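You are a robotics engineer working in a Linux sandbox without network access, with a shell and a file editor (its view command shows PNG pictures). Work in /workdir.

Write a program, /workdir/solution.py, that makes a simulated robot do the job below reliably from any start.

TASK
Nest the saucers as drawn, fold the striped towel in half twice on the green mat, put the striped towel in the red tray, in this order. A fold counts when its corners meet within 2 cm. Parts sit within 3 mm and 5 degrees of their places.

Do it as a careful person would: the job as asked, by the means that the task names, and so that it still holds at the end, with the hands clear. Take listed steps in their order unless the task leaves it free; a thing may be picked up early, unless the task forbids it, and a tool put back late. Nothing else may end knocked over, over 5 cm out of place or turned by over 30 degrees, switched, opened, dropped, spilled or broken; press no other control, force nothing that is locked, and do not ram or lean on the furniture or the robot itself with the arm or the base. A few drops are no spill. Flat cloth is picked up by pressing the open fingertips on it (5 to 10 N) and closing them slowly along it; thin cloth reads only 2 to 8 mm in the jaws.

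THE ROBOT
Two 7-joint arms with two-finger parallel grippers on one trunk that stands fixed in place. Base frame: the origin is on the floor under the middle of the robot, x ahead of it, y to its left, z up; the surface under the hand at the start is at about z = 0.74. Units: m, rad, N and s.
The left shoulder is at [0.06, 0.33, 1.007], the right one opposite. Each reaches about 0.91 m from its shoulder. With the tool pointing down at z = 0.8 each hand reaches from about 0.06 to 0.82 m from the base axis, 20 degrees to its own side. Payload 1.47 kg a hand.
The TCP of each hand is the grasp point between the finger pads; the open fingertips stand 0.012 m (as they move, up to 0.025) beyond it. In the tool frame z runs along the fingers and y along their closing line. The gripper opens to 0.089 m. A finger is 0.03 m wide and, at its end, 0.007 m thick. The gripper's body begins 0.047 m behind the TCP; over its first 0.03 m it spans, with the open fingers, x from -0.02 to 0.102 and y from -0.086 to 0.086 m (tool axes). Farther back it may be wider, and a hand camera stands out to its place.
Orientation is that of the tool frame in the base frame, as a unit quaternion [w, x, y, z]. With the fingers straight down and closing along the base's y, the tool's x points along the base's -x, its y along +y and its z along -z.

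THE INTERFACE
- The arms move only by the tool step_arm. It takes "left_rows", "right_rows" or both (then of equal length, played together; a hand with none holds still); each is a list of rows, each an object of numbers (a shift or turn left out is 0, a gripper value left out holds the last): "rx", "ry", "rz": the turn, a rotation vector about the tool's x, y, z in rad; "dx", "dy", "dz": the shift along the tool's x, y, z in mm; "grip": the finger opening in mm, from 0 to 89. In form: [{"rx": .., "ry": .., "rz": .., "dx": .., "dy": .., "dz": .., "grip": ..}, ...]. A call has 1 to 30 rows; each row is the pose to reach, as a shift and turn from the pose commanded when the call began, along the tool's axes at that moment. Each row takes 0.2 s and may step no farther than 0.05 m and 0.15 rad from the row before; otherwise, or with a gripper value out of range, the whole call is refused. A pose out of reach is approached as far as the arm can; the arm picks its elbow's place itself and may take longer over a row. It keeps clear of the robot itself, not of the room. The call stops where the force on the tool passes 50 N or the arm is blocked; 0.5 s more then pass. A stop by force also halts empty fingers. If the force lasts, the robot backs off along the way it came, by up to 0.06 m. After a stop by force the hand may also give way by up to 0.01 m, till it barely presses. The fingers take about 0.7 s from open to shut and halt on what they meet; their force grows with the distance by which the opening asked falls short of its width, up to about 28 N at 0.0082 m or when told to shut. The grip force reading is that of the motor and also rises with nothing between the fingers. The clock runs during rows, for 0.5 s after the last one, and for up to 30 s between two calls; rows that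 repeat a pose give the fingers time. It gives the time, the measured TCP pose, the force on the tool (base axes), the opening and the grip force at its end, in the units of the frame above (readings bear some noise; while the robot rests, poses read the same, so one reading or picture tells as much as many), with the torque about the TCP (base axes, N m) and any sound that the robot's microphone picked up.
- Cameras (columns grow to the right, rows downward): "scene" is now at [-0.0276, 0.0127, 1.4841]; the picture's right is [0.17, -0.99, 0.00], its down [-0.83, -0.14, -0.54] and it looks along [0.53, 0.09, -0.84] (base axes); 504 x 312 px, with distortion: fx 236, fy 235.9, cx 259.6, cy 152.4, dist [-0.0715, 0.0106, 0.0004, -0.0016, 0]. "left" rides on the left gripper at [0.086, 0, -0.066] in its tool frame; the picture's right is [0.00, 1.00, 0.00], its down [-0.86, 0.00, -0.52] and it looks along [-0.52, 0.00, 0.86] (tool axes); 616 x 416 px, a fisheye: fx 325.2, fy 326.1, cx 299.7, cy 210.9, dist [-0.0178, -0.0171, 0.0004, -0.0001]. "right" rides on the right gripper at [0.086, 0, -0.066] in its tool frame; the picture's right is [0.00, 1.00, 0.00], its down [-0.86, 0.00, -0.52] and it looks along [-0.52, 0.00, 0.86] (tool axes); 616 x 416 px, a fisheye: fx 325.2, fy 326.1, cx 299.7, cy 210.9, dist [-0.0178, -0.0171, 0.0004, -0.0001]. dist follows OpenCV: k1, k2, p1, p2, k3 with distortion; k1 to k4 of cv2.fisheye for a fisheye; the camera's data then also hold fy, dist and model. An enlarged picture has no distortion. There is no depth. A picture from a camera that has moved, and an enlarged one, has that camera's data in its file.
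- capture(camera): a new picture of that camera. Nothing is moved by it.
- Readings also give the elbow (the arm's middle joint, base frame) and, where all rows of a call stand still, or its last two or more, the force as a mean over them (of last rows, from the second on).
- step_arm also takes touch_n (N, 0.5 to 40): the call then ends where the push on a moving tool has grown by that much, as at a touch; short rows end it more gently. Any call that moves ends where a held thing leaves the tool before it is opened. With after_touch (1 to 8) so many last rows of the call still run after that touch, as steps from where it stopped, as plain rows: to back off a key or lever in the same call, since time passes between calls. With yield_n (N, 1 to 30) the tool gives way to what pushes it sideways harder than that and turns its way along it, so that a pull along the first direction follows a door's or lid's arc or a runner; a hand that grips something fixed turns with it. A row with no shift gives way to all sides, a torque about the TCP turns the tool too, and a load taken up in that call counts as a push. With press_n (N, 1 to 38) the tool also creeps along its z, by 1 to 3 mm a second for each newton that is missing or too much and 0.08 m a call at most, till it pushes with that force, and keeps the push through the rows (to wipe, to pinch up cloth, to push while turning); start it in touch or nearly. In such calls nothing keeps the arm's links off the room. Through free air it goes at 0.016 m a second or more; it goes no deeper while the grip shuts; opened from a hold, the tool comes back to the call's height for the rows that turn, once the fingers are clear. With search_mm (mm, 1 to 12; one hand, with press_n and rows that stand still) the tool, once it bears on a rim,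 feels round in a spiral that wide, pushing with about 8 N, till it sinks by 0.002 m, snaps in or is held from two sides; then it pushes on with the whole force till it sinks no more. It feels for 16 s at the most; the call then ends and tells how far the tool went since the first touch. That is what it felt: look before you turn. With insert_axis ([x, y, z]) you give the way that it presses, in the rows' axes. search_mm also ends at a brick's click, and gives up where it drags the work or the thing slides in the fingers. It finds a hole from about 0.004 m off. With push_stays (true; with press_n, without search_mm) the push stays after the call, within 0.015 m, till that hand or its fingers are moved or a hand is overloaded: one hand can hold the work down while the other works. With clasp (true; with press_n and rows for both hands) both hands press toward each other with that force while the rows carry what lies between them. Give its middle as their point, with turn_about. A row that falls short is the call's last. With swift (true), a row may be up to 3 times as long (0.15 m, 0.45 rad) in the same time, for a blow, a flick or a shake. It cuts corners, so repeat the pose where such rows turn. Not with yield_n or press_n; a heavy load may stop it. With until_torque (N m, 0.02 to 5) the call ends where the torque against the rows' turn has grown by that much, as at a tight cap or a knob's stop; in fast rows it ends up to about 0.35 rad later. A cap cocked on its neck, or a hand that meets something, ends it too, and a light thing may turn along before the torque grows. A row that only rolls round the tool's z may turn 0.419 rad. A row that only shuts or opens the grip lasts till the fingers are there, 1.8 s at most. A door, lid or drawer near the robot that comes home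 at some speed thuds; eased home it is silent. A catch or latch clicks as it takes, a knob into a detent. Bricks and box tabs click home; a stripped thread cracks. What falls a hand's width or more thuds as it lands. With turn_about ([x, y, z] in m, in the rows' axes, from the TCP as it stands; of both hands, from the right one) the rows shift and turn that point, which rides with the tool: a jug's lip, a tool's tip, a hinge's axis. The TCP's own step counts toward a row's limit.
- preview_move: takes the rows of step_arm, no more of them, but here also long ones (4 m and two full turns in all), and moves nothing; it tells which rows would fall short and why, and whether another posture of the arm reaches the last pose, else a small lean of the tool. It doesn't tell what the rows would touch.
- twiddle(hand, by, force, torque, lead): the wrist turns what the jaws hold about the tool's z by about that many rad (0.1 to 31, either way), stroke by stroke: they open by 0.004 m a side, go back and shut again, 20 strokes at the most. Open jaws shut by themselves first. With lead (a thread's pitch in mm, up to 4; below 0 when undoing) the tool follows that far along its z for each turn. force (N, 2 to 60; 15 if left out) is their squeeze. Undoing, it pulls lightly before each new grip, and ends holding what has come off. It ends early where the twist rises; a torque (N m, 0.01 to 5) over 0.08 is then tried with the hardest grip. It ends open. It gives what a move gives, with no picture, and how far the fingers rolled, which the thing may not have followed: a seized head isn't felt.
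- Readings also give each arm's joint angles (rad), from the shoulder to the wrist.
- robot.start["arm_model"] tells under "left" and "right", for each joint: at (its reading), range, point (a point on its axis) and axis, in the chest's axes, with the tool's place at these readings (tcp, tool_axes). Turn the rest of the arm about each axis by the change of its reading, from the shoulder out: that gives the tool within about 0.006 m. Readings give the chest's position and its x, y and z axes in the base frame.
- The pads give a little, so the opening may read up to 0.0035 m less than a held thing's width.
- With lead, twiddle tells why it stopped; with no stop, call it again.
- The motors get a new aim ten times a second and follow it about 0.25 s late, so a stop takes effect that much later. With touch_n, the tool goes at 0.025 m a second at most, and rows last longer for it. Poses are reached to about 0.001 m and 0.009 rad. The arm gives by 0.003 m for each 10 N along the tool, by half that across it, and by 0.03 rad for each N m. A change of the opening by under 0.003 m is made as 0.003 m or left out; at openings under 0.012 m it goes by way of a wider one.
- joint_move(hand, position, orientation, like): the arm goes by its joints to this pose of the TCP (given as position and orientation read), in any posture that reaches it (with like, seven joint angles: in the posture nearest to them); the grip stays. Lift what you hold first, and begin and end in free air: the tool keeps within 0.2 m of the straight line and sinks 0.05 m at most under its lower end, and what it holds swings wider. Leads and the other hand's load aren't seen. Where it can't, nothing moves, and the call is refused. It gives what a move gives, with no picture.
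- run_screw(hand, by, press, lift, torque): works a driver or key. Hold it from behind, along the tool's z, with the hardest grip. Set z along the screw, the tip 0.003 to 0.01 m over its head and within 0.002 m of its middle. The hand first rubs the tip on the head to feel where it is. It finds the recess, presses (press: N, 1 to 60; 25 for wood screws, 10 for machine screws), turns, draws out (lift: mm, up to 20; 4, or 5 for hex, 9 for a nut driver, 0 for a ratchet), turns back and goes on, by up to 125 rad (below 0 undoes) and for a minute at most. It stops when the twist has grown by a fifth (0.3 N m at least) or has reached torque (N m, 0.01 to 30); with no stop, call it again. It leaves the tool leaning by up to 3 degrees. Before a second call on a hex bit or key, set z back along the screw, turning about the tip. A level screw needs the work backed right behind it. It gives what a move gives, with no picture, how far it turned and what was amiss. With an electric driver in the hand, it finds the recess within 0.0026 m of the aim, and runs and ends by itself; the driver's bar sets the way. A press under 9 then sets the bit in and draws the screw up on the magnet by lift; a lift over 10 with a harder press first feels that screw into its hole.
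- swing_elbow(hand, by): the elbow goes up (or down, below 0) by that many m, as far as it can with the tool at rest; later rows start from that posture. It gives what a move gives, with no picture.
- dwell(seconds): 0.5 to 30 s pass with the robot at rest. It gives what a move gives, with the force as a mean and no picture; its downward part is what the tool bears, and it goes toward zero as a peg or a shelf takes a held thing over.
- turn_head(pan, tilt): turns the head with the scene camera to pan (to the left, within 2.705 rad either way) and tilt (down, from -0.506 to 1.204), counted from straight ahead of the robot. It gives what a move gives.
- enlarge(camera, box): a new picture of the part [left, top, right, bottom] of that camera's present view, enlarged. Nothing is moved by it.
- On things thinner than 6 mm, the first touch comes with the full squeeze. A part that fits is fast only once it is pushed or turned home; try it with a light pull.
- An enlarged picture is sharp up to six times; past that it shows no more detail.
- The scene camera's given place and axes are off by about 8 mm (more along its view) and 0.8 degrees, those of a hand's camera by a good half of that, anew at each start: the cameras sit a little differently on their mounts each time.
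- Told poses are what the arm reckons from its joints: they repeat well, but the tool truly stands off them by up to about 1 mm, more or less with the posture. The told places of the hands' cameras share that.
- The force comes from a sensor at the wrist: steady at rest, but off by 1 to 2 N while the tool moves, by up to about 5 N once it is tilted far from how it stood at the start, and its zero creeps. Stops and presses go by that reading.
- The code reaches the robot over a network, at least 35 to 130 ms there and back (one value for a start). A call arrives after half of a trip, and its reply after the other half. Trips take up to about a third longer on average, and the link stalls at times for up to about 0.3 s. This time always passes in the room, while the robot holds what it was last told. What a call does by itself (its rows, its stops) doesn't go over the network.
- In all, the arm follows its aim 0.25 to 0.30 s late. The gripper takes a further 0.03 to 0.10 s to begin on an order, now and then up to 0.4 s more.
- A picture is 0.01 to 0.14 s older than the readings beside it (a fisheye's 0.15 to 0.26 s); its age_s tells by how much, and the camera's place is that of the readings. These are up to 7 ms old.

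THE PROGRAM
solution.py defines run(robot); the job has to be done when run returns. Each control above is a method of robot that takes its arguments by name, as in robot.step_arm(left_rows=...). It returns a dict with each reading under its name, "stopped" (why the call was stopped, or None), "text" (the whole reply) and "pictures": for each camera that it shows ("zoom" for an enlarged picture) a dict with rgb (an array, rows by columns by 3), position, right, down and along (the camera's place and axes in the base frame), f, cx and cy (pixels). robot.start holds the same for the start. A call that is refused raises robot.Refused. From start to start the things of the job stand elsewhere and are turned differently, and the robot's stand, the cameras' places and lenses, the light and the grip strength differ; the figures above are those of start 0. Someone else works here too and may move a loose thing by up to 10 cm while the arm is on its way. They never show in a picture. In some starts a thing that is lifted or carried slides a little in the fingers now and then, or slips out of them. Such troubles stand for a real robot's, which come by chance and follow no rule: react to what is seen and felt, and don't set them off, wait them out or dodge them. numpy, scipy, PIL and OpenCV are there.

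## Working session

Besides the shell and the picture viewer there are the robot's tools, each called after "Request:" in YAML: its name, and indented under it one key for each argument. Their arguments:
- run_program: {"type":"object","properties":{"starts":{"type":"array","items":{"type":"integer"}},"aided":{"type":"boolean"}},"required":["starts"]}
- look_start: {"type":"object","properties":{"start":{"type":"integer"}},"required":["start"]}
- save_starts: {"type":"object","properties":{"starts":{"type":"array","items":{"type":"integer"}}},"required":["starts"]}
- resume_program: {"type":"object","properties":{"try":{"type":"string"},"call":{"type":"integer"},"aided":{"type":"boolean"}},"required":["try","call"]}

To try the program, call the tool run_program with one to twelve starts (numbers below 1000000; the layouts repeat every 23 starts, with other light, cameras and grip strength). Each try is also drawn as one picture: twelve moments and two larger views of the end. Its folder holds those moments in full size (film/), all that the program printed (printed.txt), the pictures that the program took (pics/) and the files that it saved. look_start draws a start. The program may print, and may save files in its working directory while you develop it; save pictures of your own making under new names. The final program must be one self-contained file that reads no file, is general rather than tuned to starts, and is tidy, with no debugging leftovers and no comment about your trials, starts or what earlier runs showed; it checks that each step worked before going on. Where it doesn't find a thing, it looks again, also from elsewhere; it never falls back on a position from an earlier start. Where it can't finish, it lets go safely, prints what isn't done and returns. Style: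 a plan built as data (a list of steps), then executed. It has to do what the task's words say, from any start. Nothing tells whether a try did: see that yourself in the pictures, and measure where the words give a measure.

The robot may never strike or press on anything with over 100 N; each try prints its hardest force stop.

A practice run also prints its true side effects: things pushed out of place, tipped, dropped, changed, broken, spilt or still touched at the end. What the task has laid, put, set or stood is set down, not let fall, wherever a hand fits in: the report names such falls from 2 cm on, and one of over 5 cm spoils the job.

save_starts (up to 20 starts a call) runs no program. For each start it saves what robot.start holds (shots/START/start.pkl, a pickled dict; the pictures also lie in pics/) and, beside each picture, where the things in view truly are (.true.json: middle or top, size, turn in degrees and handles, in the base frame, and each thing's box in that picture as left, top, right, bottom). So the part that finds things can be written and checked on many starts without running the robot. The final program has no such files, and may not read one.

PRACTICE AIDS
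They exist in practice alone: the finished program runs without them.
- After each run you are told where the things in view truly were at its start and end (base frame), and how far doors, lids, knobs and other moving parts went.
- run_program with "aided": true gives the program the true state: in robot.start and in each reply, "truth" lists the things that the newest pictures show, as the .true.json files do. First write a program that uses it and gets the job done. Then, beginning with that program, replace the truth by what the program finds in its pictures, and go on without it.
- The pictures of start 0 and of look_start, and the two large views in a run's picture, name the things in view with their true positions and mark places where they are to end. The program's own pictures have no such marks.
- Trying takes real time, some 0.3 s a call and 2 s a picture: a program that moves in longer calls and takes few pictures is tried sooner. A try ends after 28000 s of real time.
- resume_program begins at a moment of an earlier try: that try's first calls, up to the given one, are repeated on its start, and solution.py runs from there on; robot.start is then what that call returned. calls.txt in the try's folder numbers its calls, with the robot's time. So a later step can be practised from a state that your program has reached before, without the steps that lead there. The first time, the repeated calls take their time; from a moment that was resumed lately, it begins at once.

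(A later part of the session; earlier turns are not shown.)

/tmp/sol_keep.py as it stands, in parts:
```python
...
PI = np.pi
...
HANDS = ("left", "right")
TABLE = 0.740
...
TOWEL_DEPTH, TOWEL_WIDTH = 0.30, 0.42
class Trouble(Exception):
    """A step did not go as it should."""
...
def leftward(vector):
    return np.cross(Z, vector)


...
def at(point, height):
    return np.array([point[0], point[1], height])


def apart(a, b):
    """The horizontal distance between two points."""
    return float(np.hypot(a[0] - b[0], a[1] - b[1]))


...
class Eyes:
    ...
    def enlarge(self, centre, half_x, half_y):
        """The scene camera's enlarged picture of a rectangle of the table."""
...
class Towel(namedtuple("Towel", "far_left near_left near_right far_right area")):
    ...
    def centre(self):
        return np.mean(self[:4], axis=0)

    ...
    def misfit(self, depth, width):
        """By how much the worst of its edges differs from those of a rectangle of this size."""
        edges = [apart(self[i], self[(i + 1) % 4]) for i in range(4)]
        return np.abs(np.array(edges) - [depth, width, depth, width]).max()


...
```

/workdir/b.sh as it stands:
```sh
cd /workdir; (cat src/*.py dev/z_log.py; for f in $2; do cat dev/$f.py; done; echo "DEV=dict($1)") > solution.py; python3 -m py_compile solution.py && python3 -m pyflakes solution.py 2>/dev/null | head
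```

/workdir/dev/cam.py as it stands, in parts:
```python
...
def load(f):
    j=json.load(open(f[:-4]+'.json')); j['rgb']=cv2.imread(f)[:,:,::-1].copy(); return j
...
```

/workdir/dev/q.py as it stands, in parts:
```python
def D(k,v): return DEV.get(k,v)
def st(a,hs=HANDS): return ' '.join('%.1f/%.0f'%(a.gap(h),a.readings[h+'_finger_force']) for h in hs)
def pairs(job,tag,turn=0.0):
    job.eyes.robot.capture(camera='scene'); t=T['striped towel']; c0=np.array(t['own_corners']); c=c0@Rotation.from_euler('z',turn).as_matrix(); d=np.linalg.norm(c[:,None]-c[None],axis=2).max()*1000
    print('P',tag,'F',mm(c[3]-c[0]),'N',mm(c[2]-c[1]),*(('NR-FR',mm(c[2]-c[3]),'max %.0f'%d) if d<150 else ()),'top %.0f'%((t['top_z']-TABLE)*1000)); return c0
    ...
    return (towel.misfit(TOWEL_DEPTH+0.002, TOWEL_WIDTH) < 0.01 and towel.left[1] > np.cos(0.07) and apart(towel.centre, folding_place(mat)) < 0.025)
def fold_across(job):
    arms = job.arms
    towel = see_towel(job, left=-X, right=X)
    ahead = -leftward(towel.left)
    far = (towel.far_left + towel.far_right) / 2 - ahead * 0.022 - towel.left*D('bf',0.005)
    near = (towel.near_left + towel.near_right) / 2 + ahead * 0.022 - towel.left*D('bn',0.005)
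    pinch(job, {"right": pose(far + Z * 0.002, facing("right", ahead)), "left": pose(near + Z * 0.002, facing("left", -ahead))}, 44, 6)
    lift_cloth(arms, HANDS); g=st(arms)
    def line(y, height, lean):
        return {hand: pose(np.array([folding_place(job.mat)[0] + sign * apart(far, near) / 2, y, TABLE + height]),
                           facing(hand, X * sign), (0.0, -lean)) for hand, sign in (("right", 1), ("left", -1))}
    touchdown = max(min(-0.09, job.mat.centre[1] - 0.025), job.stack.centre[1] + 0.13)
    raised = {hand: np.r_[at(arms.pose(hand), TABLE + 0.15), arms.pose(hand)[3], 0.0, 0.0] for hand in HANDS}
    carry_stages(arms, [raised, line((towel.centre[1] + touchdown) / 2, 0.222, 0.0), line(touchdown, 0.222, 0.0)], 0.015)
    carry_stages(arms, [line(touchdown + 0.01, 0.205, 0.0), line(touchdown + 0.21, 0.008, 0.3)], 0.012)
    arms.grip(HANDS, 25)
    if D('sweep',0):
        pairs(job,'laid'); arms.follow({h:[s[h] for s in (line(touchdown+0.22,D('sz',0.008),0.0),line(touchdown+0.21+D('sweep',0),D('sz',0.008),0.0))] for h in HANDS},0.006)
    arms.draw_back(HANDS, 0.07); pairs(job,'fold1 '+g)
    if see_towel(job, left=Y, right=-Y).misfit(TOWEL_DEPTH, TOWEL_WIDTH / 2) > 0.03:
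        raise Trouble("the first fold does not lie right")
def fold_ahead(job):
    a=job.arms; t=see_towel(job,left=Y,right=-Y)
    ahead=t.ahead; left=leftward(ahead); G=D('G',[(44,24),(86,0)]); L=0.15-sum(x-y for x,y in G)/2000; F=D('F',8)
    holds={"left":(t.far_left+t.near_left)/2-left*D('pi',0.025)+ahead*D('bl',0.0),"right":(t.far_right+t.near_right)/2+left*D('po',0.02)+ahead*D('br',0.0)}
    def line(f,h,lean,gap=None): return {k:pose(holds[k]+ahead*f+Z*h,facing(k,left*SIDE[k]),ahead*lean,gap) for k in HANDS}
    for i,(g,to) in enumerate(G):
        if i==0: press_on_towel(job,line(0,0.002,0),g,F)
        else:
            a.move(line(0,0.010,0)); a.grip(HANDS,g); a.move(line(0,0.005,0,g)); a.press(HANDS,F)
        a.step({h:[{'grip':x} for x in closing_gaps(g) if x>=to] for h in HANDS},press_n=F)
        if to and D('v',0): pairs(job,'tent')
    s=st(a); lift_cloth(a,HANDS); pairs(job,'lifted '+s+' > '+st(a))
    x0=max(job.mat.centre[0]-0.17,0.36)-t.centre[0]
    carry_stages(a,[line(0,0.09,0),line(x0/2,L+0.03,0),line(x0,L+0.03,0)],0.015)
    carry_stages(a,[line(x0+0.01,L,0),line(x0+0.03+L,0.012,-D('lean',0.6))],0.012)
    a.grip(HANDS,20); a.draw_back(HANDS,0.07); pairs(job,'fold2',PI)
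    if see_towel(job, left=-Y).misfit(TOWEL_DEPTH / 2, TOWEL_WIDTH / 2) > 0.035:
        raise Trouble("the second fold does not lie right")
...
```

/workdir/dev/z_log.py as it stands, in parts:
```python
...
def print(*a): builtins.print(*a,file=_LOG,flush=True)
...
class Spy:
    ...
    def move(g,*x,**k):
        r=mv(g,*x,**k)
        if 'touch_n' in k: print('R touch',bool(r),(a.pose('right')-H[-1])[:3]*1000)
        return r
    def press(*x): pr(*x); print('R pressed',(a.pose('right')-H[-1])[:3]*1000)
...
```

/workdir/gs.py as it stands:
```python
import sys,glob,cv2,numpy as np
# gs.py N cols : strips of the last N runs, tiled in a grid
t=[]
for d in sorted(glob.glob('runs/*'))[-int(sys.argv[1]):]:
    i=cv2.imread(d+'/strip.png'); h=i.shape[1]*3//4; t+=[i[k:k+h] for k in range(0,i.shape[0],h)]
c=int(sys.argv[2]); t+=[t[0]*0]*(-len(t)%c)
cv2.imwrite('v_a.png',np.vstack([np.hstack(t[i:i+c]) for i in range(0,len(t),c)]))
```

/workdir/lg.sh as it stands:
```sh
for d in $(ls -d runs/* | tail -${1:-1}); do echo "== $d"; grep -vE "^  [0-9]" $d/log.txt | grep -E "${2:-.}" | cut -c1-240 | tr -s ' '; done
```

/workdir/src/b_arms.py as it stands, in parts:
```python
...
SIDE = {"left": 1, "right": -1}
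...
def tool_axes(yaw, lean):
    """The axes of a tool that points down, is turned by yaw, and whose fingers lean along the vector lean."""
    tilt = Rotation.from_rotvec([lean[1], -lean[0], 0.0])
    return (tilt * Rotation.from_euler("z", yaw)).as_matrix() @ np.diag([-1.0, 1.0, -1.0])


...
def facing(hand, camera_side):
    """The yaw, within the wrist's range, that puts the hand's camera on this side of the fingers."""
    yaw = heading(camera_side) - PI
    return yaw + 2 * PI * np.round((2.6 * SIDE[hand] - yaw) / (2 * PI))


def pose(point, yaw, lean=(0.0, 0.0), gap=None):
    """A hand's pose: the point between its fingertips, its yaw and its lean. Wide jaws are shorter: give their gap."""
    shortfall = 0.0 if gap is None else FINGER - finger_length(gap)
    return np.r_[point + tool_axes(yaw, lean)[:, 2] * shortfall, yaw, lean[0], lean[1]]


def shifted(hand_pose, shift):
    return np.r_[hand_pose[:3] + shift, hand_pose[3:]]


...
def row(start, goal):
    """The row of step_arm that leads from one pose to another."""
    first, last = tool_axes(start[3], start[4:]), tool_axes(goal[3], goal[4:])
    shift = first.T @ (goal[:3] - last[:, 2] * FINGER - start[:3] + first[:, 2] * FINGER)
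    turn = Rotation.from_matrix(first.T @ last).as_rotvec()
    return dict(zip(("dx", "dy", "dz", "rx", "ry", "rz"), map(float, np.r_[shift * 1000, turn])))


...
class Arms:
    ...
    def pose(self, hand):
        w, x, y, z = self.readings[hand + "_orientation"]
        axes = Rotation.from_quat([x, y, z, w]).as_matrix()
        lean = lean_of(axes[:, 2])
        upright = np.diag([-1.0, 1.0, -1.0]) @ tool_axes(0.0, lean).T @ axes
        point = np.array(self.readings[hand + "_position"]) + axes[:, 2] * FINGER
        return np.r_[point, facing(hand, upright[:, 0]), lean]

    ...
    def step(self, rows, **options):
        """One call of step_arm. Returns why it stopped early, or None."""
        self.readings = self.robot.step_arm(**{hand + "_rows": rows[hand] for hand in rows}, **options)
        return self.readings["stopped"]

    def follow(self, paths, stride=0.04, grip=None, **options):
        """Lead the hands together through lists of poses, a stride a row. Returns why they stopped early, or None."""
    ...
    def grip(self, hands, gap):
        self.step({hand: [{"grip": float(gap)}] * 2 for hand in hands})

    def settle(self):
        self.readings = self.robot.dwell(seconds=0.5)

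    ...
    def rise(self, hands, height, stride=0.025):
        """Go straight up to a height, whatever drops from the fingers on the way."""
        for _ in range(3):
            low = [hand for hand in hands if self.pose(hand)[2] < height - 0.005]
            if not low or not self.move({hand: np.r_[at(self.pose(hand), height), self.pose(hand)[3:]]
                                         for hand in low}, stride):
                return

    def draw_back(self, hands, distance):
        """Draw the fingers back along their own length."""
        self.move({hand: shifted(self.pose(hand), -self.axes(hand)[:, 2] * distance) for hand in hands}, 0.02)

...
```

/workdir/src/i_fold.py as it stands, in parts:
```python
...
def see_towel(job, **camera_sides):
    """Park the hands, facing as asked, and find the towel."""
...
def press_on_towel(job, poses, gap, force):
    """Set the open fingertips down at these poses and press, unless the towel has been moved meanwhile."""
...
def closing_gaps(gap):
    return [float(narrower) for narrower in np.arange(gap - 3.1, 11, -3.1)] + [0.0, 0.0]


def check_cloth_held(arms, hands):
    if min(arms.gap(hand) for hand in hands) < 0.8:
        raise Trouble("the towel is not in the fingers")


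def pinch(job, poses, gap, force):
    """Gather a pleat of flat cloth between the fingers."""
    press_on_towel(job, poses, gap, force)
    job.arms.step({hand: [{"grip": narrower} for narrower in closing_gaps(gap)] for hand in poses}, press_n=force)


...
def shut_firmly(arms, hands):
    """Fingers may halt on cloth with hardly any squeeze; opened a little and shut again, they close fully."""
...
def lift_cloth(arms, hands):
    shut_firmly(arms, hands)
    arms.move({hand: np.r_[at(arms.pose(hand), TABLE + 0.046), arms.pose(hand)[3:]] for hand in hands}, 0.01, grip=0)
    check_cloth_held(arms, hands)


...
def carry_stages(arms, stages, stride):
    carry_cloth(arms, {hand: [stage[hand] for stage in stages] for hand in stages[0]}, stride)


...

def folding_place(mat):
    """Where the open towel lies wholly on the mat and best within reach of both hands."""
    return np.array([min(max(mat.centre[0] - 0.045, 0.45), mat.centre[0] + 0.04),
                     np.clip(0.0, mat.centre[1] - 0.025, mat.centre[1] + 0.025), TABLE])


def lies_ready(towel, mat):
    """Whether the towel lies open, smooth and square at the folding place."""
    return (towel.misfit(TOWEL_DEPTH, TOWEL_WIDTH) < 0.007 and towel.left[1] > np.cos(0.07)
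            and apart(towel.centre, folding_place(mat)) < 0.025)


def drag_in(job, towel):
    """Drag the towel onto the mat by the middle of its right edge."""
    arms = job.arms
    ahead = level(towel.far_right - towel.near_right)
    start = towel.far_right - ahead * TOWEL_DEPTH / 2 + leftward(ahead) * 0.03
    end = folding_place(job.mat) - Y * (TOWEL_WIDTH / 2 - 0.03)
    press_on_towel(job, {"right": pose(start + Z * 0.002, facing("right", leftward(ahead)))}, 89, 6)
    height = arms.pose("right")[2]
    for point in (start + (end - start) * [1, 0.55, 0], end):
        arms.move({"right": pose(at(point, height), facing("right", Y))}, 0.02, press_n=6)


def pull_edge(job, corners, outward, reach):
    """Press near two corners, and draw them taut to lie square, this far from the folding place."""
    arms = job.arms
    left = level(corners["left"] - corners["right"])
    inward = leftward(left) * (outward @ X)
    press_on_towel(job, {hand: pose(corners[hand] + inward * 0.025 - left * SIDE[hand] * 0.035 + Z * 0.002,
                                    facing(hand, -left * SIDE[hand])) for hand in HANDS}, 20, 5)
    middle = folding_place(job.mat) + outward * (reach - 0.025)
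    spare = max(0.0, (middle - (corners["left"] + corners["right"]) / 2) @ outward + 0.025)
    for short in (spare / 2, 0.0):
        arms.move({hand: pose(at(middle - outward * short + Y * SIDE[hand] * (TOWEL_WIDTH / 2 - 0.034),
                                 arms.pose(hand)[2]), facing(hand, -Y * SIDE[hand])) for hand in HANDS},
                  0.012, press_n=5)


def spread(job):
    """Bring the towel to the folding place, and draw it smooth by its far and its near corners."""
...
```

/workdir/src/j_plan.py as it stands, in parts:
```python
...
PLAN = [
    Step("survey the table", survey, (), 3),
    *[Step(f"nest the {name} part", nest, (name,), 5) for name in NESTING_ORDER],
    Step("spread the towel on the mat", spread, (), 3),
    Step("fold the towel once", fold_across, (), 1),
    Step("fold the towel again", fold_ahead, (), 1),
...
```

View /workdir/v_a.png

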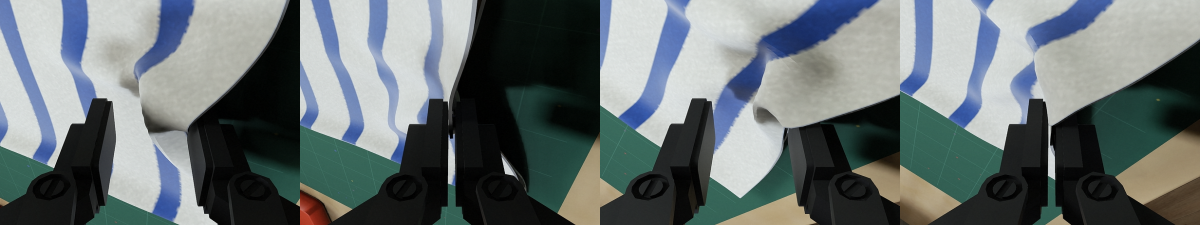

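```bash
cd /workdir && python3 - <<'E'
import pickle,glob,numpy as np
s=pickle.load(open(glob.glob('shots/0/start.pkl')[0],'rb'))
m=s['arm_model']
for h in ('left','right'):
    print(h,{k:v for k,v in m[h].items() if k!='joints'})
    for j in m[h].get('joints',[]): print(j)
E
grep -E "^  [0-9]" runs/133_start2/log.txt | cut -c1-130 | sed -n 5,22p; cat dev/lay.py | head -30
```

```text
left {'at': [1.28247, -0.62971, -0.96691, 2.21412, -0.51941, 1.35193, -2.59914], 'range': [[-3.05433, 3.05433], [-2.02458, 2.05949], [-3.05433, 3.05433], [-0.05236, 3.15905], [-3.05433, 3.05433], [-1.65806, 3.10669], [-3.05433, 3.05433]], 'point': [[0.06, 0.33, 0.0], [0.06, 0.33, 0.0], [0.0109, 0.4954, 0.2368], [0.0592, 0.4846, 0.2543], [0.378, 0.3376, 0.2456], [0.378, 0.3376, 0.2456], [0.4431, 0.2984, 0.1486]], 'axis': [[0.0, 0.0, -1.0], [0.9587, 0.2843, 0.0], [0.1674, -0.5647, -0.8082], [0.3553, 0.7992, -0.4848], [-0.8362, 0.5035, 0.2172], [0.5158, 0.8567, -0.0003], [0.0003, 0.0002, 1.0]], 'slides': [False, False, False, False, False, False, False], 'tcp': [0.443, 0.2983, -0.0012], 'tool_axes': [[-1.0, -0.0005, 0.0003], [-0.0005, 1.0, -0.0002], [-0.0003, -0.0002, -1.0]]}
right {'at': [0.87738, -0.28868, -0.21101, 2.05896, -0.06161, 1.36572, -2.45411], 'range': [[-3.05433, 3.05433], [-2.02458, 2.05949], [-3.05433, 3.05433], [-0.05236, 3.15905], [-3.05433, 3.05433], [-1.65806, 3.10669], [-3.05433, 3.05433]], 'point': [[0.06, -0.33, 0.0], [0.06, -0.33, 0.0], [0.0067, -0.3942, 0.2809], [0.0466, -0.3633, 0.2955], [0.3209, -0.1442, 0.3015], [0.3209, -0.1442, 0.3015], [0.3797, -0.0961, 0.2045]], 'axis': [[0.0, 0.0, 1.0], [-0.7691, 0.6392, 0.0], [-0.182, -0.219, 0.9586], [-0.6237, 0.7794, 0.0596], [0.7567, 0.6212, -0.2036], [-0.6346, 0.7728, -0.0007], [0.0005, -0.0005, -1.0]], 'slides': [False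, False, False, False, False, False, False], 'tcp': [0.3798, -0.0961, 0.0547], 'tool_axes': [[-1.0, 0.0, -0.0005], [0.0, 1.0, -0.0005], [0.0005, -0.0005, -1.0]]}
  9 t154.9 right [0.3259, 0.0117, 0.7607] F [-1.0, -0.6, 5.7] op 0.0704 1.3 j [0.553, 1.138] 
  10 t156.7 right [0.3263, 0.0207, 0.7645] F [0.1, -3.1, 10.0] op 0.0508 2.8 j [0.553, 1.155] 
  11 t157.9 right [0.3242, 0.0196, 0.7946] F [0.1, -0.4, -0.2] op 0.0524 0.0 j [0.611, 1.082] stopped in row 3 (right hand): the h
  13 t163.5 right [0.2895, 0.0197, 0.8027] F [-0.3, -0.3, 0.1] op 0.0295 0.1 j [-1.335, 2.429] 
  14 t164.7 right [0.2946, 0.0204, 0.7725] F [0.1, -0.4, -0.2] op 0.0295 0.0 j [-1.15, 2.421] 
  15 t167.7 right [0.3303, 0.0198, 0.7869] F [-0.3, 0.0, -0.3] op 0.0295 0.1 j [-1.169, 2.34] 
  18 t171.1 right [0.3188, 0.0202, 0.7807] F [-0.2, -0.2, 0.1] op 0.0028 5.1 j [-1.159, 2.367] 
  20 t173.4 right [0.3188, 0.0203, 0.7808] F [-0.2, -0.1, -0.1] op 0.0025 21.8 j [-1.159, 2.365] 
  21 t174.6 right [0.3187, 0.0195, 0.807] F [-0.2, 0.1, -0.2] op 0.0025 21.8 j [-1.311, 2.361] 
  25 t177.2 right [0.3118, 0.021, 0.7716] F [-1.1, -0.5, 3.8] op 0.0025 21.9 j [-1.114, 2.372] 
  26 t178.4 right [0.3122, 0.02, 0.7707] F [-0.2, -0.4, 0.2] op 0.0195 0.1 j [-1.108, 2.37] 
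  27 t179.8 right [0.2837, 0.0193, 0.8236] F [-0.2, -0.1, -0.4] op 0.0195 0.0 j [-1.464, 2.417] 
  28 t184.2 right [0.3066, -0.0103, 0.8443] F [0.0, -0.2, -0.3] op 0.0195 0.1 j [-1.792, 0.796] 
  30 t185.8 right [0.3246, 0.0174, 0.8203] F [-0.1, -0.1, -0.2] op 0.0704 0.1 j [-1.993, 1.25] 
  31 t186.9 right [0.3251, 0.0165, 0.7905] F [-0.1, 0.0, -0.3] op 0.0704 0.0 j [-2.037, 1.398] 
  32 t188.3 right [0.3251, 0.0169, 0.7629] F [0.2, -0.4, -0.1] op 0.0704 0.0 j [-2.065, 1.518] 
  33 t190.4 right [0.3255, 0.0185, 0.7609] F [0.0, -0.7, 6.3] op 0.0707 1.8 j [-2.075, 1.529] 
  34 t192.3 right [0.3257, 0.0265, 0.7653] F [0.2, -2.7, 9.5] op 0.0512 2.8 j [-2.07, 1.531] 
import json,glob,numpy as np,pickle
np.set_printoptions(precision=3,suppress=True,linewidth=220)
for s in range(23):
    T={}
    for f in glob.glob(f'shots/{s}/pics/*.true.json'):
        j=json.load(open(f)); j=j if isinstance(j,list) else j.get('things',j)
        for t in j: T[t['name']]=t
    if s==0: print(T['striped towel']); print(T['green mat']); print(T['blue mixing saucer'])
    m=np.array(T['green mat'].get('middle',T['green mat'].get('top')))
    if 'striped towel' in T:
        c=np.array(T['striped towel']['own_corners']); d=c-[m[0],m[1],0.74]
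        e=c[3]-c[2]
        print(s,m[:2],(d*1000).round().astype(int).tolist(),round(np.degrees(np.arctan2(e[1],e[0]))))
```

```bash
cd /workdir && python3 - <<'E'
s=open('dev/q.py').read()
s=s[:s.index('def fold_ahead')].replace("D('bf',0.005)","D('bf',0.0)").replace("D('bn',0.005)","D('bn',0.0)")
s+='''def folding_place(mat):
    return np.array([np.clip(0.51, mat.centre[0] - 0.045, mat.centre[0] + 0.045), np.clip(0.0, mat.centre[1] - 0.025, mat.centre[1] + 0.025), TABLE])
def zoom(job,h='right'):
    if D('v',0): job.arms.settle(); p=job.eyes.robot.enlarge(camera=h,box=[170,170,430,365])['pictures']['zoom']; STRIP.append(np.asarray(p['rgb']))
def jaw(place,hand,ahead,gap,lean):
    yaw=facing(hand,leftward(ahead)*SIDE[hand]); ax=tool_axes(yaw,ahead*lean); across=ax[:,1]*np.sign(ax[:,1]@ahead)
    return pose(place+across*gap/2000,yaw,ahead*lean,gap)
def scoop(job,k,edge,ahead):
    a=job.arms; L=D('lean',0.5); G=D('G',30); z=0.007*np.sin(L)
    def J(x,h,g=G): return jaw(edge+ahead*x+Z*(z+h),k,ahead,g,L)
    a.move({k:J(-0.02,0.04)},grip=G); a.move({k:J(-0.015,0.001)},0.015)
    S=D('S',[(0.006,0),(0.014,0.005),(0.02,0.014)])
    a.follow({k:[J(x,h) for x,h in S]},0.004); zoom(job,k); x,h=S[-1]
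    a.step({k:[dict(row(J(x,h),J(x,h,max(q,5))),grip=q) for q in closing_gaps(G)]}); shut_firmly(a,[k])
def fold_ahead(job):
    a=job.arms; t=see_towel(job,left=Y,right=X); ahead=t.ahead; left=leftward(ahead); F=D('F',8); k='right'
    g0,g1=D('g',(58,40)); ins=D('ir',0.024); ax=0.018; il=D('il',0.022); L=D('lean',0.5)
    def gath(g): return pose(t.near_right+left*(ins+g0/1000-g/2000)+ahead*ax+Z*0.002,facing(k,ahead))
    press_on_towel(job,{k:gath(g0)},g0,F)
    a.step({k:[dict(row(gath(g0),gath(x)),grip=x) for x in closing_gaps(g0) if x>=g1-1]},press_n=F)
    mid=at(a.pose(k),TABLE)-ahead*ax; a.rise([k],TABLE+0.04,0.015); pairs(job,'tent')
    scoop(job,k,mid,ahead); mr=ins+g0/2000
    a.move({k:shifted(a.pose(k),left*((t.near_right-a.pose(k)[:3])@left+mr))},0.005)
    scoop(job,'left',t.near_left-left*il,ahead); pairs(job,'held '+st(a))
    check_cloth_held(a,HANDS)
    p0={'left':t.near_left-left*il,'right':t.near_right+left*mr}; p1={'left':t.far_left-left*il,'right':t.far_right+left*mr}
    def line(s,h,lean): return {q:pose(p0[q]+(p1[q]-p0[q])*s+Z*h,facing(q,left*SIDE[q]),ahead*lean) for q in HANDS}
    dg=D('dg',0.018); e=1-dg/0.3
    carry_stages(a,[line(0.25,0.055,0.3),line(0.5,0.105,0.0),line(0.6,0.105,0.0)],0.015); zoom(job,'right'); zoom(job,'left')
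    if D('v',0): pairs(job,'apex')
    carry_stages(a,[line(e-0.1,0.045,-0.2),line(e,D('ze',0.014),-0.2)],0.012); zoom(job,'right'); zoom(job,'left'); pairs(job,'laid '+st(a))
    now={q:a.pose(q) for q in HANDS}
    a.step({q:[dict(row(now[q],shifted(now[q],ahead*g/2000+Z*g/12000)),grip=g) for g in (12.,24.,36.,48.)] for q in HANDS})
    a.rise(HANDS,TABLE+0.08); pairs(job,'fold2')
    if see_towel(job,left=X).misfit(TOWEL_DEPTH/2,TOWEL_WIDTH/2)>0.035: raise Trouble("the second fold does not lie right")
def stow(job): pass
PLAN[-3:]=[s._replace(action=f) for s,f in zip(PLAN[-3:],(fold_across,fold_ahead,stow))]
def main(job):
    try:
        for f in (fold_across,fold_ahead,stow)[D('a',0):D('b',3)]: f(job)
    except Trouble as t: print('P',t)
'''
open('dev/q2.py','w').write(s)
E
sh b.sh "only='towel',v=1" "q2"
```

```text
(no output)
```

Request:
run_program:
  starts: [2]
  aided: true

```text
start 2: the program ran to its end; ended at 135 s after 73 calls; force stops 1, the hardest at 50 N; side effects: none; picture: runs/134_start2/film.png
truly, at the start (base frame, m): blue mixing saucer middle [0.295, -0.347, 0.755], turned -71.0 degrees; green mixing saucer middle [0.503, -0.18, 0.755], turned 83.0 degrees; yellow mixing saucer middle [0.405, -0.156, 0.755], turned 110.0 degrees; orange mixing saucer middle [0.593, -0.335, 0.755], turned 157.0 degrees; red mixing saucer middle [0.43, -0.354, 0.755], turned -104.0 degrees; saucer lid middle [0.279, -0.161, 0.759], turned 6.0 degrees; striped towel middle [0.371, 0.467, 0.732], its own corners [[0.49, 0.613, 0.635], [0.198, 0.625, 0.682], [0.258, 0.246, 0.742], [0.553, 0.295, 0.744]], 86% lying open; green mat top [0.475, 0.1, 0.74], turned -90.0 degrees; linen tray top [0.675, 0.475, 0.744], turned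 -90.0 degrees; saucer board middle [0.475, -0.255, 0.743], turned -90.0 degrees; saucer stand middle [0.605, -0.207, 0.753], turned -90.0 degrees; red tray middle [0.675, 0.475, 0.752], turned -90.0 degrees
truly, at the end (base frame, m): blue mixing saucer middle [0.295, -0.347, 0.755], turned -71.0 degrees; green mixing saucer middle [0.503, -0.18, 0.755], turned 83.0 degrees; yellow mixing saucer middle [0.405, -0.156, 0.755], turned 110.0 degrees; orange mixing saucer middle [0.593, -0.335, 0.755], turned 157.0 degrees; red mixing saucer middle [0.43, -0.354, 0.755], turned -104.0 degrees; saucer lid middle [0.279, -0.161, 0.759], turned 6.0 degrees; striped towel middle [0.515, 0.055, 0.743], its own corners [[0.678, -0.028, 0.741], [0.379, -0.054, 0.741], [0.378, -0.061, 0.744], [0.674, -0.03, 0.747]], 52% lying open; green mat top [0.475, 0.1, 0.74], turned -90.0 degrees; linen tray top [0.675, 0.475, 0.744], turned -90.0 degrees; red tray middle [0.675, 0.475, 0.752], turned -90.0 degrees; saucer board middle [0.475, -0.255, 0.743], turned -90.0 degrees; saucer stand middle [0.605, -0.207, 0.753], turned -90.0 degrees
```

```bash
cd /workdir && sh lg.sh 1 "^(P|STEP|END|CRASH|  +#|[a-z]|C )"; python3 gs.py 1 5
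```

```text
== runs/134_start2
STEP 0 survey the table t=0
C mat [474,99] [-1.3 -0.8] {'right': array([ 0.2, -3.2, -6.6, -0.5, -0.1, -0.4]), 'scene': array([ 1.6, 3.8, -25.2, -0.6, -0.1, -0. ])}
STEP 20 fake t=30
STEP 20 spread the towel on the mat t=30
STEP 55 fold the towel once t=92
 # 69 right hand out of reach, approached as far as the arm can: row 2 (row 2: the arm would meet the other arm; short by 0.004 m and 0.0 rad)
fold the towel once: the left hand does not get to [0.4 0.1 0.8]
 # 70 left hand out of reach, approached as far as the arm can: row 1 (row 1: the arm would meet the other arm; short by 0.012 m and 0.0 rad)
 # 71 stopped (left hand): the force on the tool passed its limit at 50 N (the readings are from after the stop); the commanded pose is now the measured one
END max 302 FR[2,-4,6] NR[33,-300,3] NL[26,-299,0] outline [-316,-330,15][-294,-536,4][6,-503,1][-17,-325,3]
```

View /workdir/v_a.png

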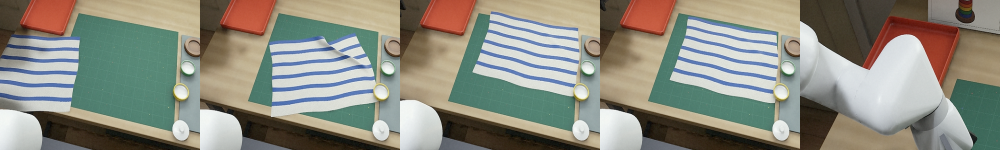

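```bash
cd /workdir && python3 dev/lay.py 2>/dev/null | tail -23 | awk '{print $1,$2,$3,$4}' | sed 's/\[\[.*//' | tr '\n' ';'; grep -E "^  6[4-9]|^  7" runs/134_start2/log.txt | cut -c1-120
```

```text
0 [0.475 0.05 ];1 [0.425 0.05 ];2 [0.475 0.1 ];3 [0.475 0.1 ];4 [ 0.425 -0.1;5 [ 0.425 -0.05;6 [0.425 0.05 ];7 [0.475 0. ];8 [0.525 0. ];9 [ 0.475 -0.1;10 [0.475 0.05 ];11 [0.425 0.1 ];12 [ 0.475 -0.1;13 [ 0.425 -0.1;14 [ 0.425 -0.05;15 [0.425 0.05 ];16 [ 0.475 -0.1;17 [0.425 0. ];18 [0.575 0.1 ];19 [0.525 0.05 ];20 [0.575 0.05 ];21 [ 0.575 -0.1;22 [ 0.525 -0.1;  64 t113.9 left [0.3865, 0.0744, 0.7665] F [0.0, -0.1, 0.7] op 0.0025 21.8 j [0.298, -2.375] 
  64 t113.9 right [0.6495, 0.0765, 0.767] F [-0.2, -0.3, -0.2] op 0.0025 19.2 j [0.288, 0.771] 
  65 t115.5 left [0.3853, 0.0756, 0.807] F [0.3, -0.3, 0.0] op 0.0025 22.3 j [0.332, -2.433] 
  65 t115.5 right [0.6478, 0.0759, 0.8035] F [-0.4, 0.2, -0.6] op 0.0025 19.2 j [0.291, 0.773] 
  66 t120.5 left [0.3771, -0.0784, 0.9854] F [0.4, 0.1, 0.3] op 0.0025 21.9 j [0.475, -2.169] 
  66 t120.5 right [0.6411, -0.077, 0.9862] F [-0.2, 0.3, -0.5] op 0.0025 19.5 j [0.321, 0.51] 
  67 t127.3 left [0.3776, 0.1393, 0.7714] F [1.1, -0.3, 0.5] op 0.0025 21.8 j [1.318, -2.25] 
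  67 t127.3 right [0.6283, 0.1396, 0.7698] F [-1.2, -1.3, 4.3] op 0.0025 18.7 j [-0.003, 1.271] 
  68 t128.9 left [0.3774, 0.1394, 0.7714] F [0.2, -0.2, -0.1] op 0.0245 0.0 j [1.318, -2.25] 
  68 t128.9 right [0.6286, 0.14, 0.7722] F [-0.3, -0.6, 3.4] op 0.0245 0.0 j [-0.005, 1.271] 
  69 t129.9 left [0.3784, 0.1506, 0.8048] F [0.3, -0.1, 0.0] op 0.0245 0.1 j [1.574, -2.295] 
  69 t129.9 right [0.6118, 0.1474, 0.791] F [-0.4, -0.4, 0.0] op 0.0245 0.0 j [0.003, 1.276] 
  70 t130.8 left [0.3784, 0.1506, 0.8142] F [-0.1, -0.2, 0.0] op 0.0245 0.1 j [1.632, -2.295] 
  70 t130.8 right [0.6119, 0.1475, 0.8165] F [-0.1, 0.3, 0.6] op 0.0245 0.0 j [0.007, 1.251] 
  71 t132.4 left [0.4263, 0.2564, 0.7696] F [-1.9, -2.3, 4.8] op 0.0245 0.1 j [1.267, -1.997] stopped (left hand): the f
  72 t135.1 right [0.3999, -0.5, 1.004] F [0.0, -0.3, -0.3] op 0.0245 0.1 j [-0.042, -0.457] 
```

```bash
cd /workdir && python3 - <<'E'
s=open('dev/q2.py').read()
i,j=s.index('def fold_across'),s.index('def folding_place')
s=s[:i]+'''def fold_across(job):
    arms = job.arms
    on_left = job.mat.centre[1] > 0.02
    ends = {"left": 1, "right": -1} if on_left else {"left": -1, "right": 1}
    towel = see_towel(job, **{hand: X * end for hand, end in ends.items()})
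    ahead = -leftward(towel.left)
    holds = {1: (towel.far_left + towel.far_right) / 2 - ahead * 0.022, -1: (towel.near_left + towel.near_right) / 2 + ahead * 0.022}
    pinch(job, {hand: pose(holds[end] + Z * 0.002, facing(hand, ahead * end)) for hand, end in ends.items()}, 44, 6)
    lift_cloth(arms, HANDS); g=st(arms)
    def line(y, height, lean):
        return {hand: pose(np.array([folding_place(job.mat)[0] + end * apart(*holds.values()) / 2, y, TABLE + height]),
                           facing(hand, X * end), (0.0, -lean)) for hand, end in ends.items()}
    touchdown = -0.03 if on_left else max(-0.17, job.stack.centre[1] + 0.16)
    raised = {hand: np.r_[at(arms.pose(hand), TABLE + 0.15), arms.pose(hand)[3], 0.0, 0.0] for hand in HANDS}
    carry_stages(arms, [raised, line((towel.centre[1] + touchdown) / 2, 0.222, 0.0), line(touchdown, 0.222, 0.0)], 0.015)
    carry_stages(arms, [line(touchdown + 0.01, 0.205, 0.0), line(touchdown + 0.21, 0.008, 0.3)], 0.012)
    arms.grip(HANDS, 25)
    arms.draw_back(HANDS, 0.07); pairs(job,'fold1 '+g)
    if see_towel(job, left=Y, right=X).misfit(TOWEL_DEPTH, TOWEL_WIDTH / 2) > 0.03:
        raise Trouble("the first fold does not lie right")
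'''+s[j:].replace('np.clip(0.51','np.clip(0.47')
open('dev/q2.py','w').write(s)
E
sh b.sh "only='towel',v=1" "q2"
```

```text
(no output)
```

Request:
run_program:
  starts: [2]
  aided: true

```text
start 2: the program ran to its end; ended at 185 s after 105 calls; force stops 0; side effects: none; picture: runs/135_start2/film.png
truly, at the start (base frame, m): blue mixing saucer middle [0.295, -0.347, 0.755], turned -71.0 degrees; green mixing saucer middle [0.503, -0.18, 0.755], turned 83.0 degrees; yellow mixing saucer middle [0.405, -0.156, 0.755], turned 110.0 degrees; orange mixing saucer middle [0.593, -0.335, 0.755], turned 157.0 degrees; red mixing saucer middle [0.43, -0.354, 0.755], turned -104.0 degrees; saucer lid middle [0.279, -0.161, 0.759], turned 6.0 degrees; striped towel middle [0.371, 0.467, 0.732], its own corners [[0.49, 0.613, 0.635], [0.198, 0.625, 0.682], [0.258, 0.246, 0.742], [0.553, 0.295, 0.744]], 86% lying open; green mat top [0.475, 0.1, 0.74], turned -90.0 degrees; linen tray top [0.675, 0.475, 0.744], turned -90.0 degrees; saucer board middle [0.475, -0.255, 0.743], turned -90.0 degrees; saucer stand middle [0.605, -0.207, 0.753], turned -90.0 degrees; red tray middle [0.675, 0.475, 0.752], turned -90.0 degrees
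truly, at the end (base frame, m): blue mixing saucer middle [0.295, -0.347, 0.755], turned -71.0 degrees; green mixing saucer middle [0.503, -0.18, 0.755], turned 83.0 degrees; yellow mixing saucer middle [0.405, -0.156, 0.755], turned 110.0 degrees; orange mixing saucer middle [0.593, -0.335, 0.755], turned 157.0 degrees; red mixing saucer middle [0.43, -0.354, 0.755], turned -104.0 degrees; saucer lid middle [0.279, -0.161, 0.759], turned 6.0 degrees; striped towel middle [0.472, 0.087, 0.742], its own corners [[0.626, -0.01, 0.741], [0.335, -0.017, 0.741], [0.331, -0.019, 0.744], [0.621, -0.01, 0.746]], 52% lying open; green mat top [0.475, 0.1, 0.74], turned -90.0 degrees; linen tray top [0.675, 0.475, 0.744], turned -90.0 degrees; saucer board middle [0.475, -0.255, 0.743], turned -90.0 degrees; red tray middle [0.675, 0.475, 0.752], turned -90.0 degrees; saucer stand middle [0.605, -0.207, 0.753], turned -90.0 degrees
```

```bash
cd /workdir && sh lg.sh 1 "^(P|STEP|END|CRASH|  +#|[a-z]|C )"; python3 gs.py 1 5
```

```text
== runs/135_start2
STEP 0 survey the table t=0
C mat [474,99] [-1.3 -0.9] {'right': array([ 0.4, -3.5, -6.7, -0.5, -0.1, -0.4]), 'scene': array([ 1.4, 4.3, -24.9, -0.6, -0.1, 0. ])}
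STEP 20 fake t=29
STEP 20 spread the towel on the mat t=29
STEP 55 fold the towel once t=91
P fold1 2.5/22 2.5/22 F [-3,1,5] N [-3,-2,3] top 16
STEP 77 fold the towel again t=137
P tent F [-4,0,5] N [-3,-3,2] top 16
 # 97 left hand out of reach, approached as far as the arm can: row 2 (row 2: the arm would meet the robot's body; short by 0.012 m and 0.0 rad)
fold the towel again: the left hand does not get to [0.3 0.2 0.8]
END max 295 FR[0,-5,5] NR[9,-295,3] NL[7,-291,0] outline [-358,-291,12][-341,-494,4][-46,-485,1][-59,-279,11]
```

View /workdir/v_a.png

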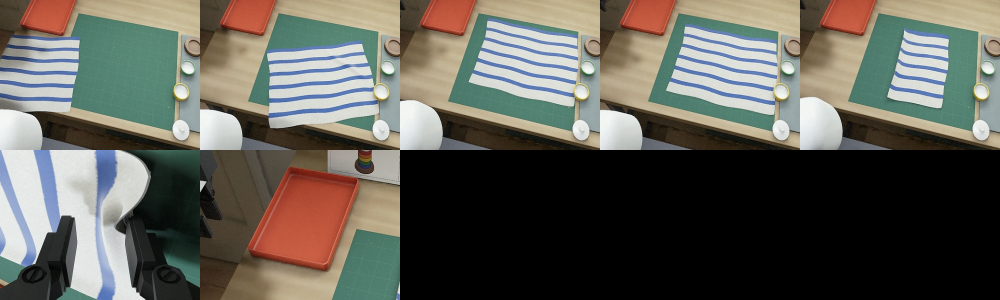

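```bash
cd /workdir && grep -E "^  (8[0-9]|9[0-9])" runs/135_start2/log.txt | cut -c1-120; sed -n 76,80p runs/135_start2/calls.txt | cut -c1-100
```

```text
  80 t142.1 right [0.3394, 0.0356, 0.794] F [-0.5, -0.5, -0.8] op 0.0583 0.1 j [0.834, 1.227] 
  82 t144.0 right [0.3396, 0.0362, 0.766] F [0.2, -0.4, 0.1] op 0.0583 0.1 j [0.777, 1.309] 
  83 t145.6 right [0.3401, 0.0365, 0.7636] F [-2.3, -1.7, 7.6] op 0.0583 1.6 j [0.768, 1.314] 
  84 t147.5 right [0.3408, 0.0449, 0.7662] F [-0.9, -3.4, 8.8] op 0.0397 1.6 j [0.766, 1.318] 
  85 t148.7 right [0.3397, 0.0447, 0.7947] F [-0.1, -0.3, -0.3] op 0.0384 0.0 j [0.834, 1.258] stopped in row 3 (right h
  86 t149.5 right [0.3394, 0.0439, 0.8037] F [-0.1, 0.0, -0.5] op 0.0384 0.1 j [0.857, 1.237] 
  88 t154.2 right [0.3042, 0.0452, 0.8126] F [-0.2, -0.5, -0.2] op 0.0295 0.2 j [-1.243, 3.054] 
  89 t155.4 right [0.3094, 0.0436, 0.773] F [0.0, -0.1, -0.2] op 0.0295 0.0 j [-1.07, 2.896] 
  90 t158.4 right [0.3438, 0.0452, 0.7869] F [-0.2, -0.5, 0.0] op 0.0295 0.1 j [-1.079, 2.632] 
  93 t161.8 right [0.3328, 0.0451, 0.7809] F [-0.3, -0.2, 0.0] op 0.0019 22.1 j [-1.073, 2.653] 
  95 t163.8 right [0.3328, 0.0359, 0.7806] F [-0.7, -0.4, 0.1] op 0.0019 22.2 j [-1.091, 2.646] 
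  96 t167.4 left [0.2974, 0.1699, 0.8129] F [0.3, 0.2, 0.0] op 0.0295 0.0 j [0.529, 2.789] 
  97 t168.8 left [0.3001, 0.1702, 0.7982] F [0.2, 0.1, 0.2] op 0.0295 0.0 j [0.557, 3.061] 
  98 t170.1 right [0.3328, 0.0362, 0.7732] F [-0.1, -0.4, 0.7] op 0.0019 22.4 j [-1.052, 2.644] stopped in row 2 (right 
  99 t171.3 right [0.3329, 0.0363, 0.7732] F [0.0, -0.5, -0.1] op 0.022 0.2 j [-1.052, 2.644] 
76 137.1 s joint_move
77 137.2 s enlarge
78 137.3 s enlarge
79 141.0 s step_arm
80 142.1 s step_arm
```

```bash
cd /workdir && sh b.sh "$(cat dev/m2.txt),v=1,lean=0.28,G=42,g=(70,47),L=[{},dict(to=0.03),dict(lean=0.15,S=[(0.004,0),(0.012,0.006),(0.018,0.016)]),dict(to=0.03,S=[(0.008,0),(0.018,0.004),(0.024,0.01)]),dict(ir=0.028)]" "r0 h3"
```

```text
(no output)
```

Request:
resume_program:
  try: "135_start2"
  call: 77
  aided: true

```text
start 2: the program ran to its end; ended at 317 s after 122 calls; force stops 0; side effects: none; picture: runs/136_start2/film.png
truly, at the start (base frame, m): blue mixing saucer middle [0.295, -0.347, 0.755], turned -71.0 degrees; green mixing saucer middle [0.503, -0.18, 0.755], turned 83.0 degrees; yellow mixing saucer middle [0.405, -0.156, 0.755], turned 110.0 degrees; orange mixing saucer middle [0.593, -0.335, 0.755], turned 157.0 degrees; red mixing saucer middle [0.43, -0.354, 0.755], turned -104.0 degrees; saucer lid middle [0.279, -0.161, 0.759], turned 6.0 degrees; striped towel middle [0.371, 0.467, 0.732], its own corners [[0.49, 0.613, 0.635], [0.198, 0.625, 0.682], [0.258, 0.246, 0.742], [0.553, 0.295, 0.744]], 86% lying open; green mat top [0.475, 0.1, 0.74], turned -90.0 degrees; linen tray top [0.675, 0.475, 0.744], turned -90.0 degrees; saucer board middle [0.475, -0.255, 0.743], turned -90.0 degrees;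 saucer stand middle [0.605, -0.207, 0.753], turned -90.0 degrees; red tray middle [0.675, 0.475, 0.752], turned -90.0 degrees
truly, at the end (base frame, m): blue mixing saucer middle [0.295, -0.347, 0.755], turned -71.0 degrees; green mixing saucer middle [0.503, -0.18, 0.755], turned 83.0 degrees; yellow mixing saucer middle [0.405, -0.156, 0.755], turned 110.0 degrees; orange mixing saucer middle [0.593, -0.335, 0.755], turned 157.0 degrees; red mixing saucer middle [0.43, -0.354, 0.755], turned -104.0 degrees; saucer lid middle [0.279, -0.161, 0.759], turned 6.0 degrees; striped towel middle [0.453, 0.078, 0.744], its own corners [[0.617, -0.01, 0.741], [0.319, -0.02, 0.741], [0.304, -0.007, 0.743], [0.603, -0.013, 0.746]], 48% lying open; green mat top [0.475, 0.1, 0.74], turned -90.0 degrees; linen tray top [0.675, 0.475, 0.744], turned -90.0 degrees; saucer board middle [0.475, -0.255, 0.743], turned -90.0 degrees; red tray middle [0.675, 0.475, 0.752], turned -90.0 degrees; saucer stand middle [0.605, -0.207, 0.753], turned -90.0 degrees
```

```bash
cd /workdir && sh lg.sh 1 "^(P|W|END|CRASH|  +#)"; python3 gs.py 1 4
```

```text
== runs/136_start2
W flat F [-3,1,5] N [-5,-4,3] NR-FR [-297,-4,-2] top 15
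W tent {} F [-6,-1,5] N [-5,-3,2] NR-FR [-298,17,-3] top 18
W lifted 12.4/21 > 12.4/21 F [-6,0,5] N [0,-3,15] NR-FR [-289,12,43] top 64
W tent {'to': 0.03} F [-7,-1,5] N [-7,-4,3] NR-FR [-297,26,-2] top 20
W lifted 3.7/8 > 3.1/22 F [-6,-2,5] N [7,-13,14] NR-FR [-276,-17,42] top 65
W tent {'lean': 0.15, 'S': [(0.004, 0), (0.012, 0.006), (0.018, 0.016)]} F [-8,-2,5] N [-8,-6,2] NR-FR [-298,7,-3] top 27
W lifted 2.5/22 > 1.9/22 F [-8,-2,5] N [-5,13,9] NR-FR [-295,21,8] top 60
W tent {'to': 0.03, 'S': [(0.008, 0), (0.018, 0.004), (0.024, 0.01)]} F [-9,-3,5] N [-5,13,3] NR-FR [-294,35,-2] top 36
W lifted 2.5/22 > 2.5/22 F [-8,-2,5] N [8,-2,34] NR-FR [-280,-6,38] top 67
W tent {'ir': 0.028} F [-12,-3,5] N [-11,7,2] NR-FR [-297,8,-3] top 24
W lifted 2.5/22 > 2.5/22 F [-15,-3,6] N [-1,8,29] NR-FR [-277,-1,49] top 69
W end F [-14,-3,5] N [-15,13,2] NR-FR [-299,6,-3] top 30
```

View /workdir/v_a.png

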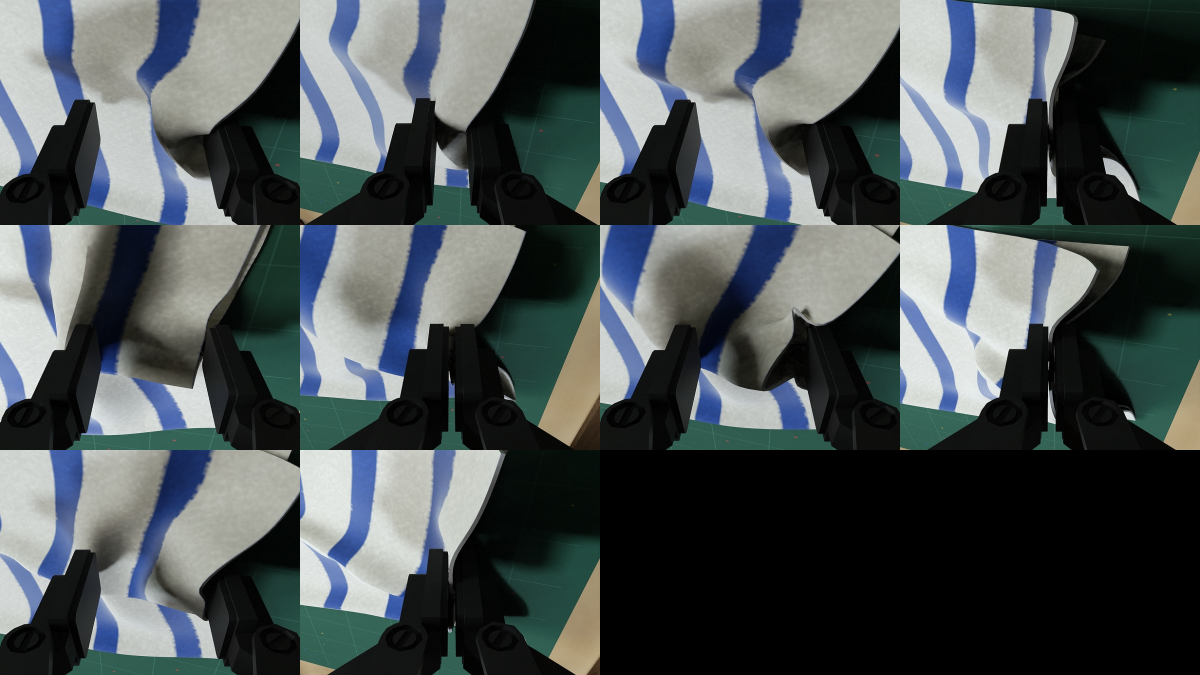

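```bash
cd /workdir && python3 - <<'E'
s=open('dev/q2.py').read(); o=open('dev/q.py').read()
head=s[:s.index('def jaw(')].replace('left=Y, right=X','left=Y, right=-Y')
stow=o[o.index('def stow('):]
mid='''def fold_ahead(job):
    a=job.arms; t=see_towel(job,left=Y,right=-Y)
    ahead=t.ahead; left=leftward(ahead); G=D('G',[(45,25),(86,0)]); L=0.15-sum(x-y for x,y in G)/2000; F=D('F',8)
    holds={"left":(t.far_left+t.near_left)/2-left*D('pi',0.025),"right":(t.far_right+t.near_right)/2+left*D('po',0.02)}
    def spot(h,gap=None): return {k:pose(holds[k]+Z*h,facing(k,left*SIDE[k]),gap=gap) for k in HANDS}
    for i,(g,to) in enumerate(G):
        if i==0: press_on_towel(job,spot(0.002),g,F)
        else:
            a.move(spot(0.010)); a.grip(HANDS,g); a.move(spot(0.005,g)); a.press(HANDS,F)
        a.step({h:[{'grip':x} for x in closing_gaps(g)[::D('sp',1)]+[0.0] if x>=to] for h in HANDS},press_n=F)
        if to and D('v',0): pairs(job,'tent'); zoom(job)
    s=st(a); lift_cloth(a,HANDS); pairs(job,'lifted '+s+' > '+st(a)); zoom(job)
    half=apart(*holds.values())/2; y=max(0.0,job.mat.centre[1]-0.04) if job.mat.centre[1]>-0.02 else job.mat.centre[1]+0.05
    def line(x,h,lean): return {k:pose(np.array([x,y+half*SIDE[k],TABLE+h]),facing(k,Y*SIDE[k]),(-lean,0.0)) for k in HANDS}
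    x0=max(job.mat.centre[0]-0.18,0.35); dr=D('drag',0.03); ln=D('lean',0.6)
    carry_stages(a,[spot(0.09),spot(L+0.03),line(x0,L+0.03,0)],0.015)
    if D('v',0): pairs(job,'hang')
    carry_stages(a,[line(x0+0.01,L,0),line(x0+L,D('ze',0.014)+0.01,ln),line(x0+L+dr,D('ze',0.014),ln)],0.012); pairs(job,'laid',PI); zoom(job)
    a.grip(HANDS,20); a.draw_back(HANDS,0.07); pairs(job,'fold2',PI)
    if see_towel(job, left=-Y).misfit(TOWEL_DEPTH / 2, TOWEL_WIDTH / 2) > 0.035:
        raise Trouble("the second fold does not lie right")
'''
open('dev/q3.py','w').write(head+mid+stow)
E
sh b.sh "$(cat dev/m2.txt),v=1,a=1" "r0 q3"
```

```text
(no output)
```

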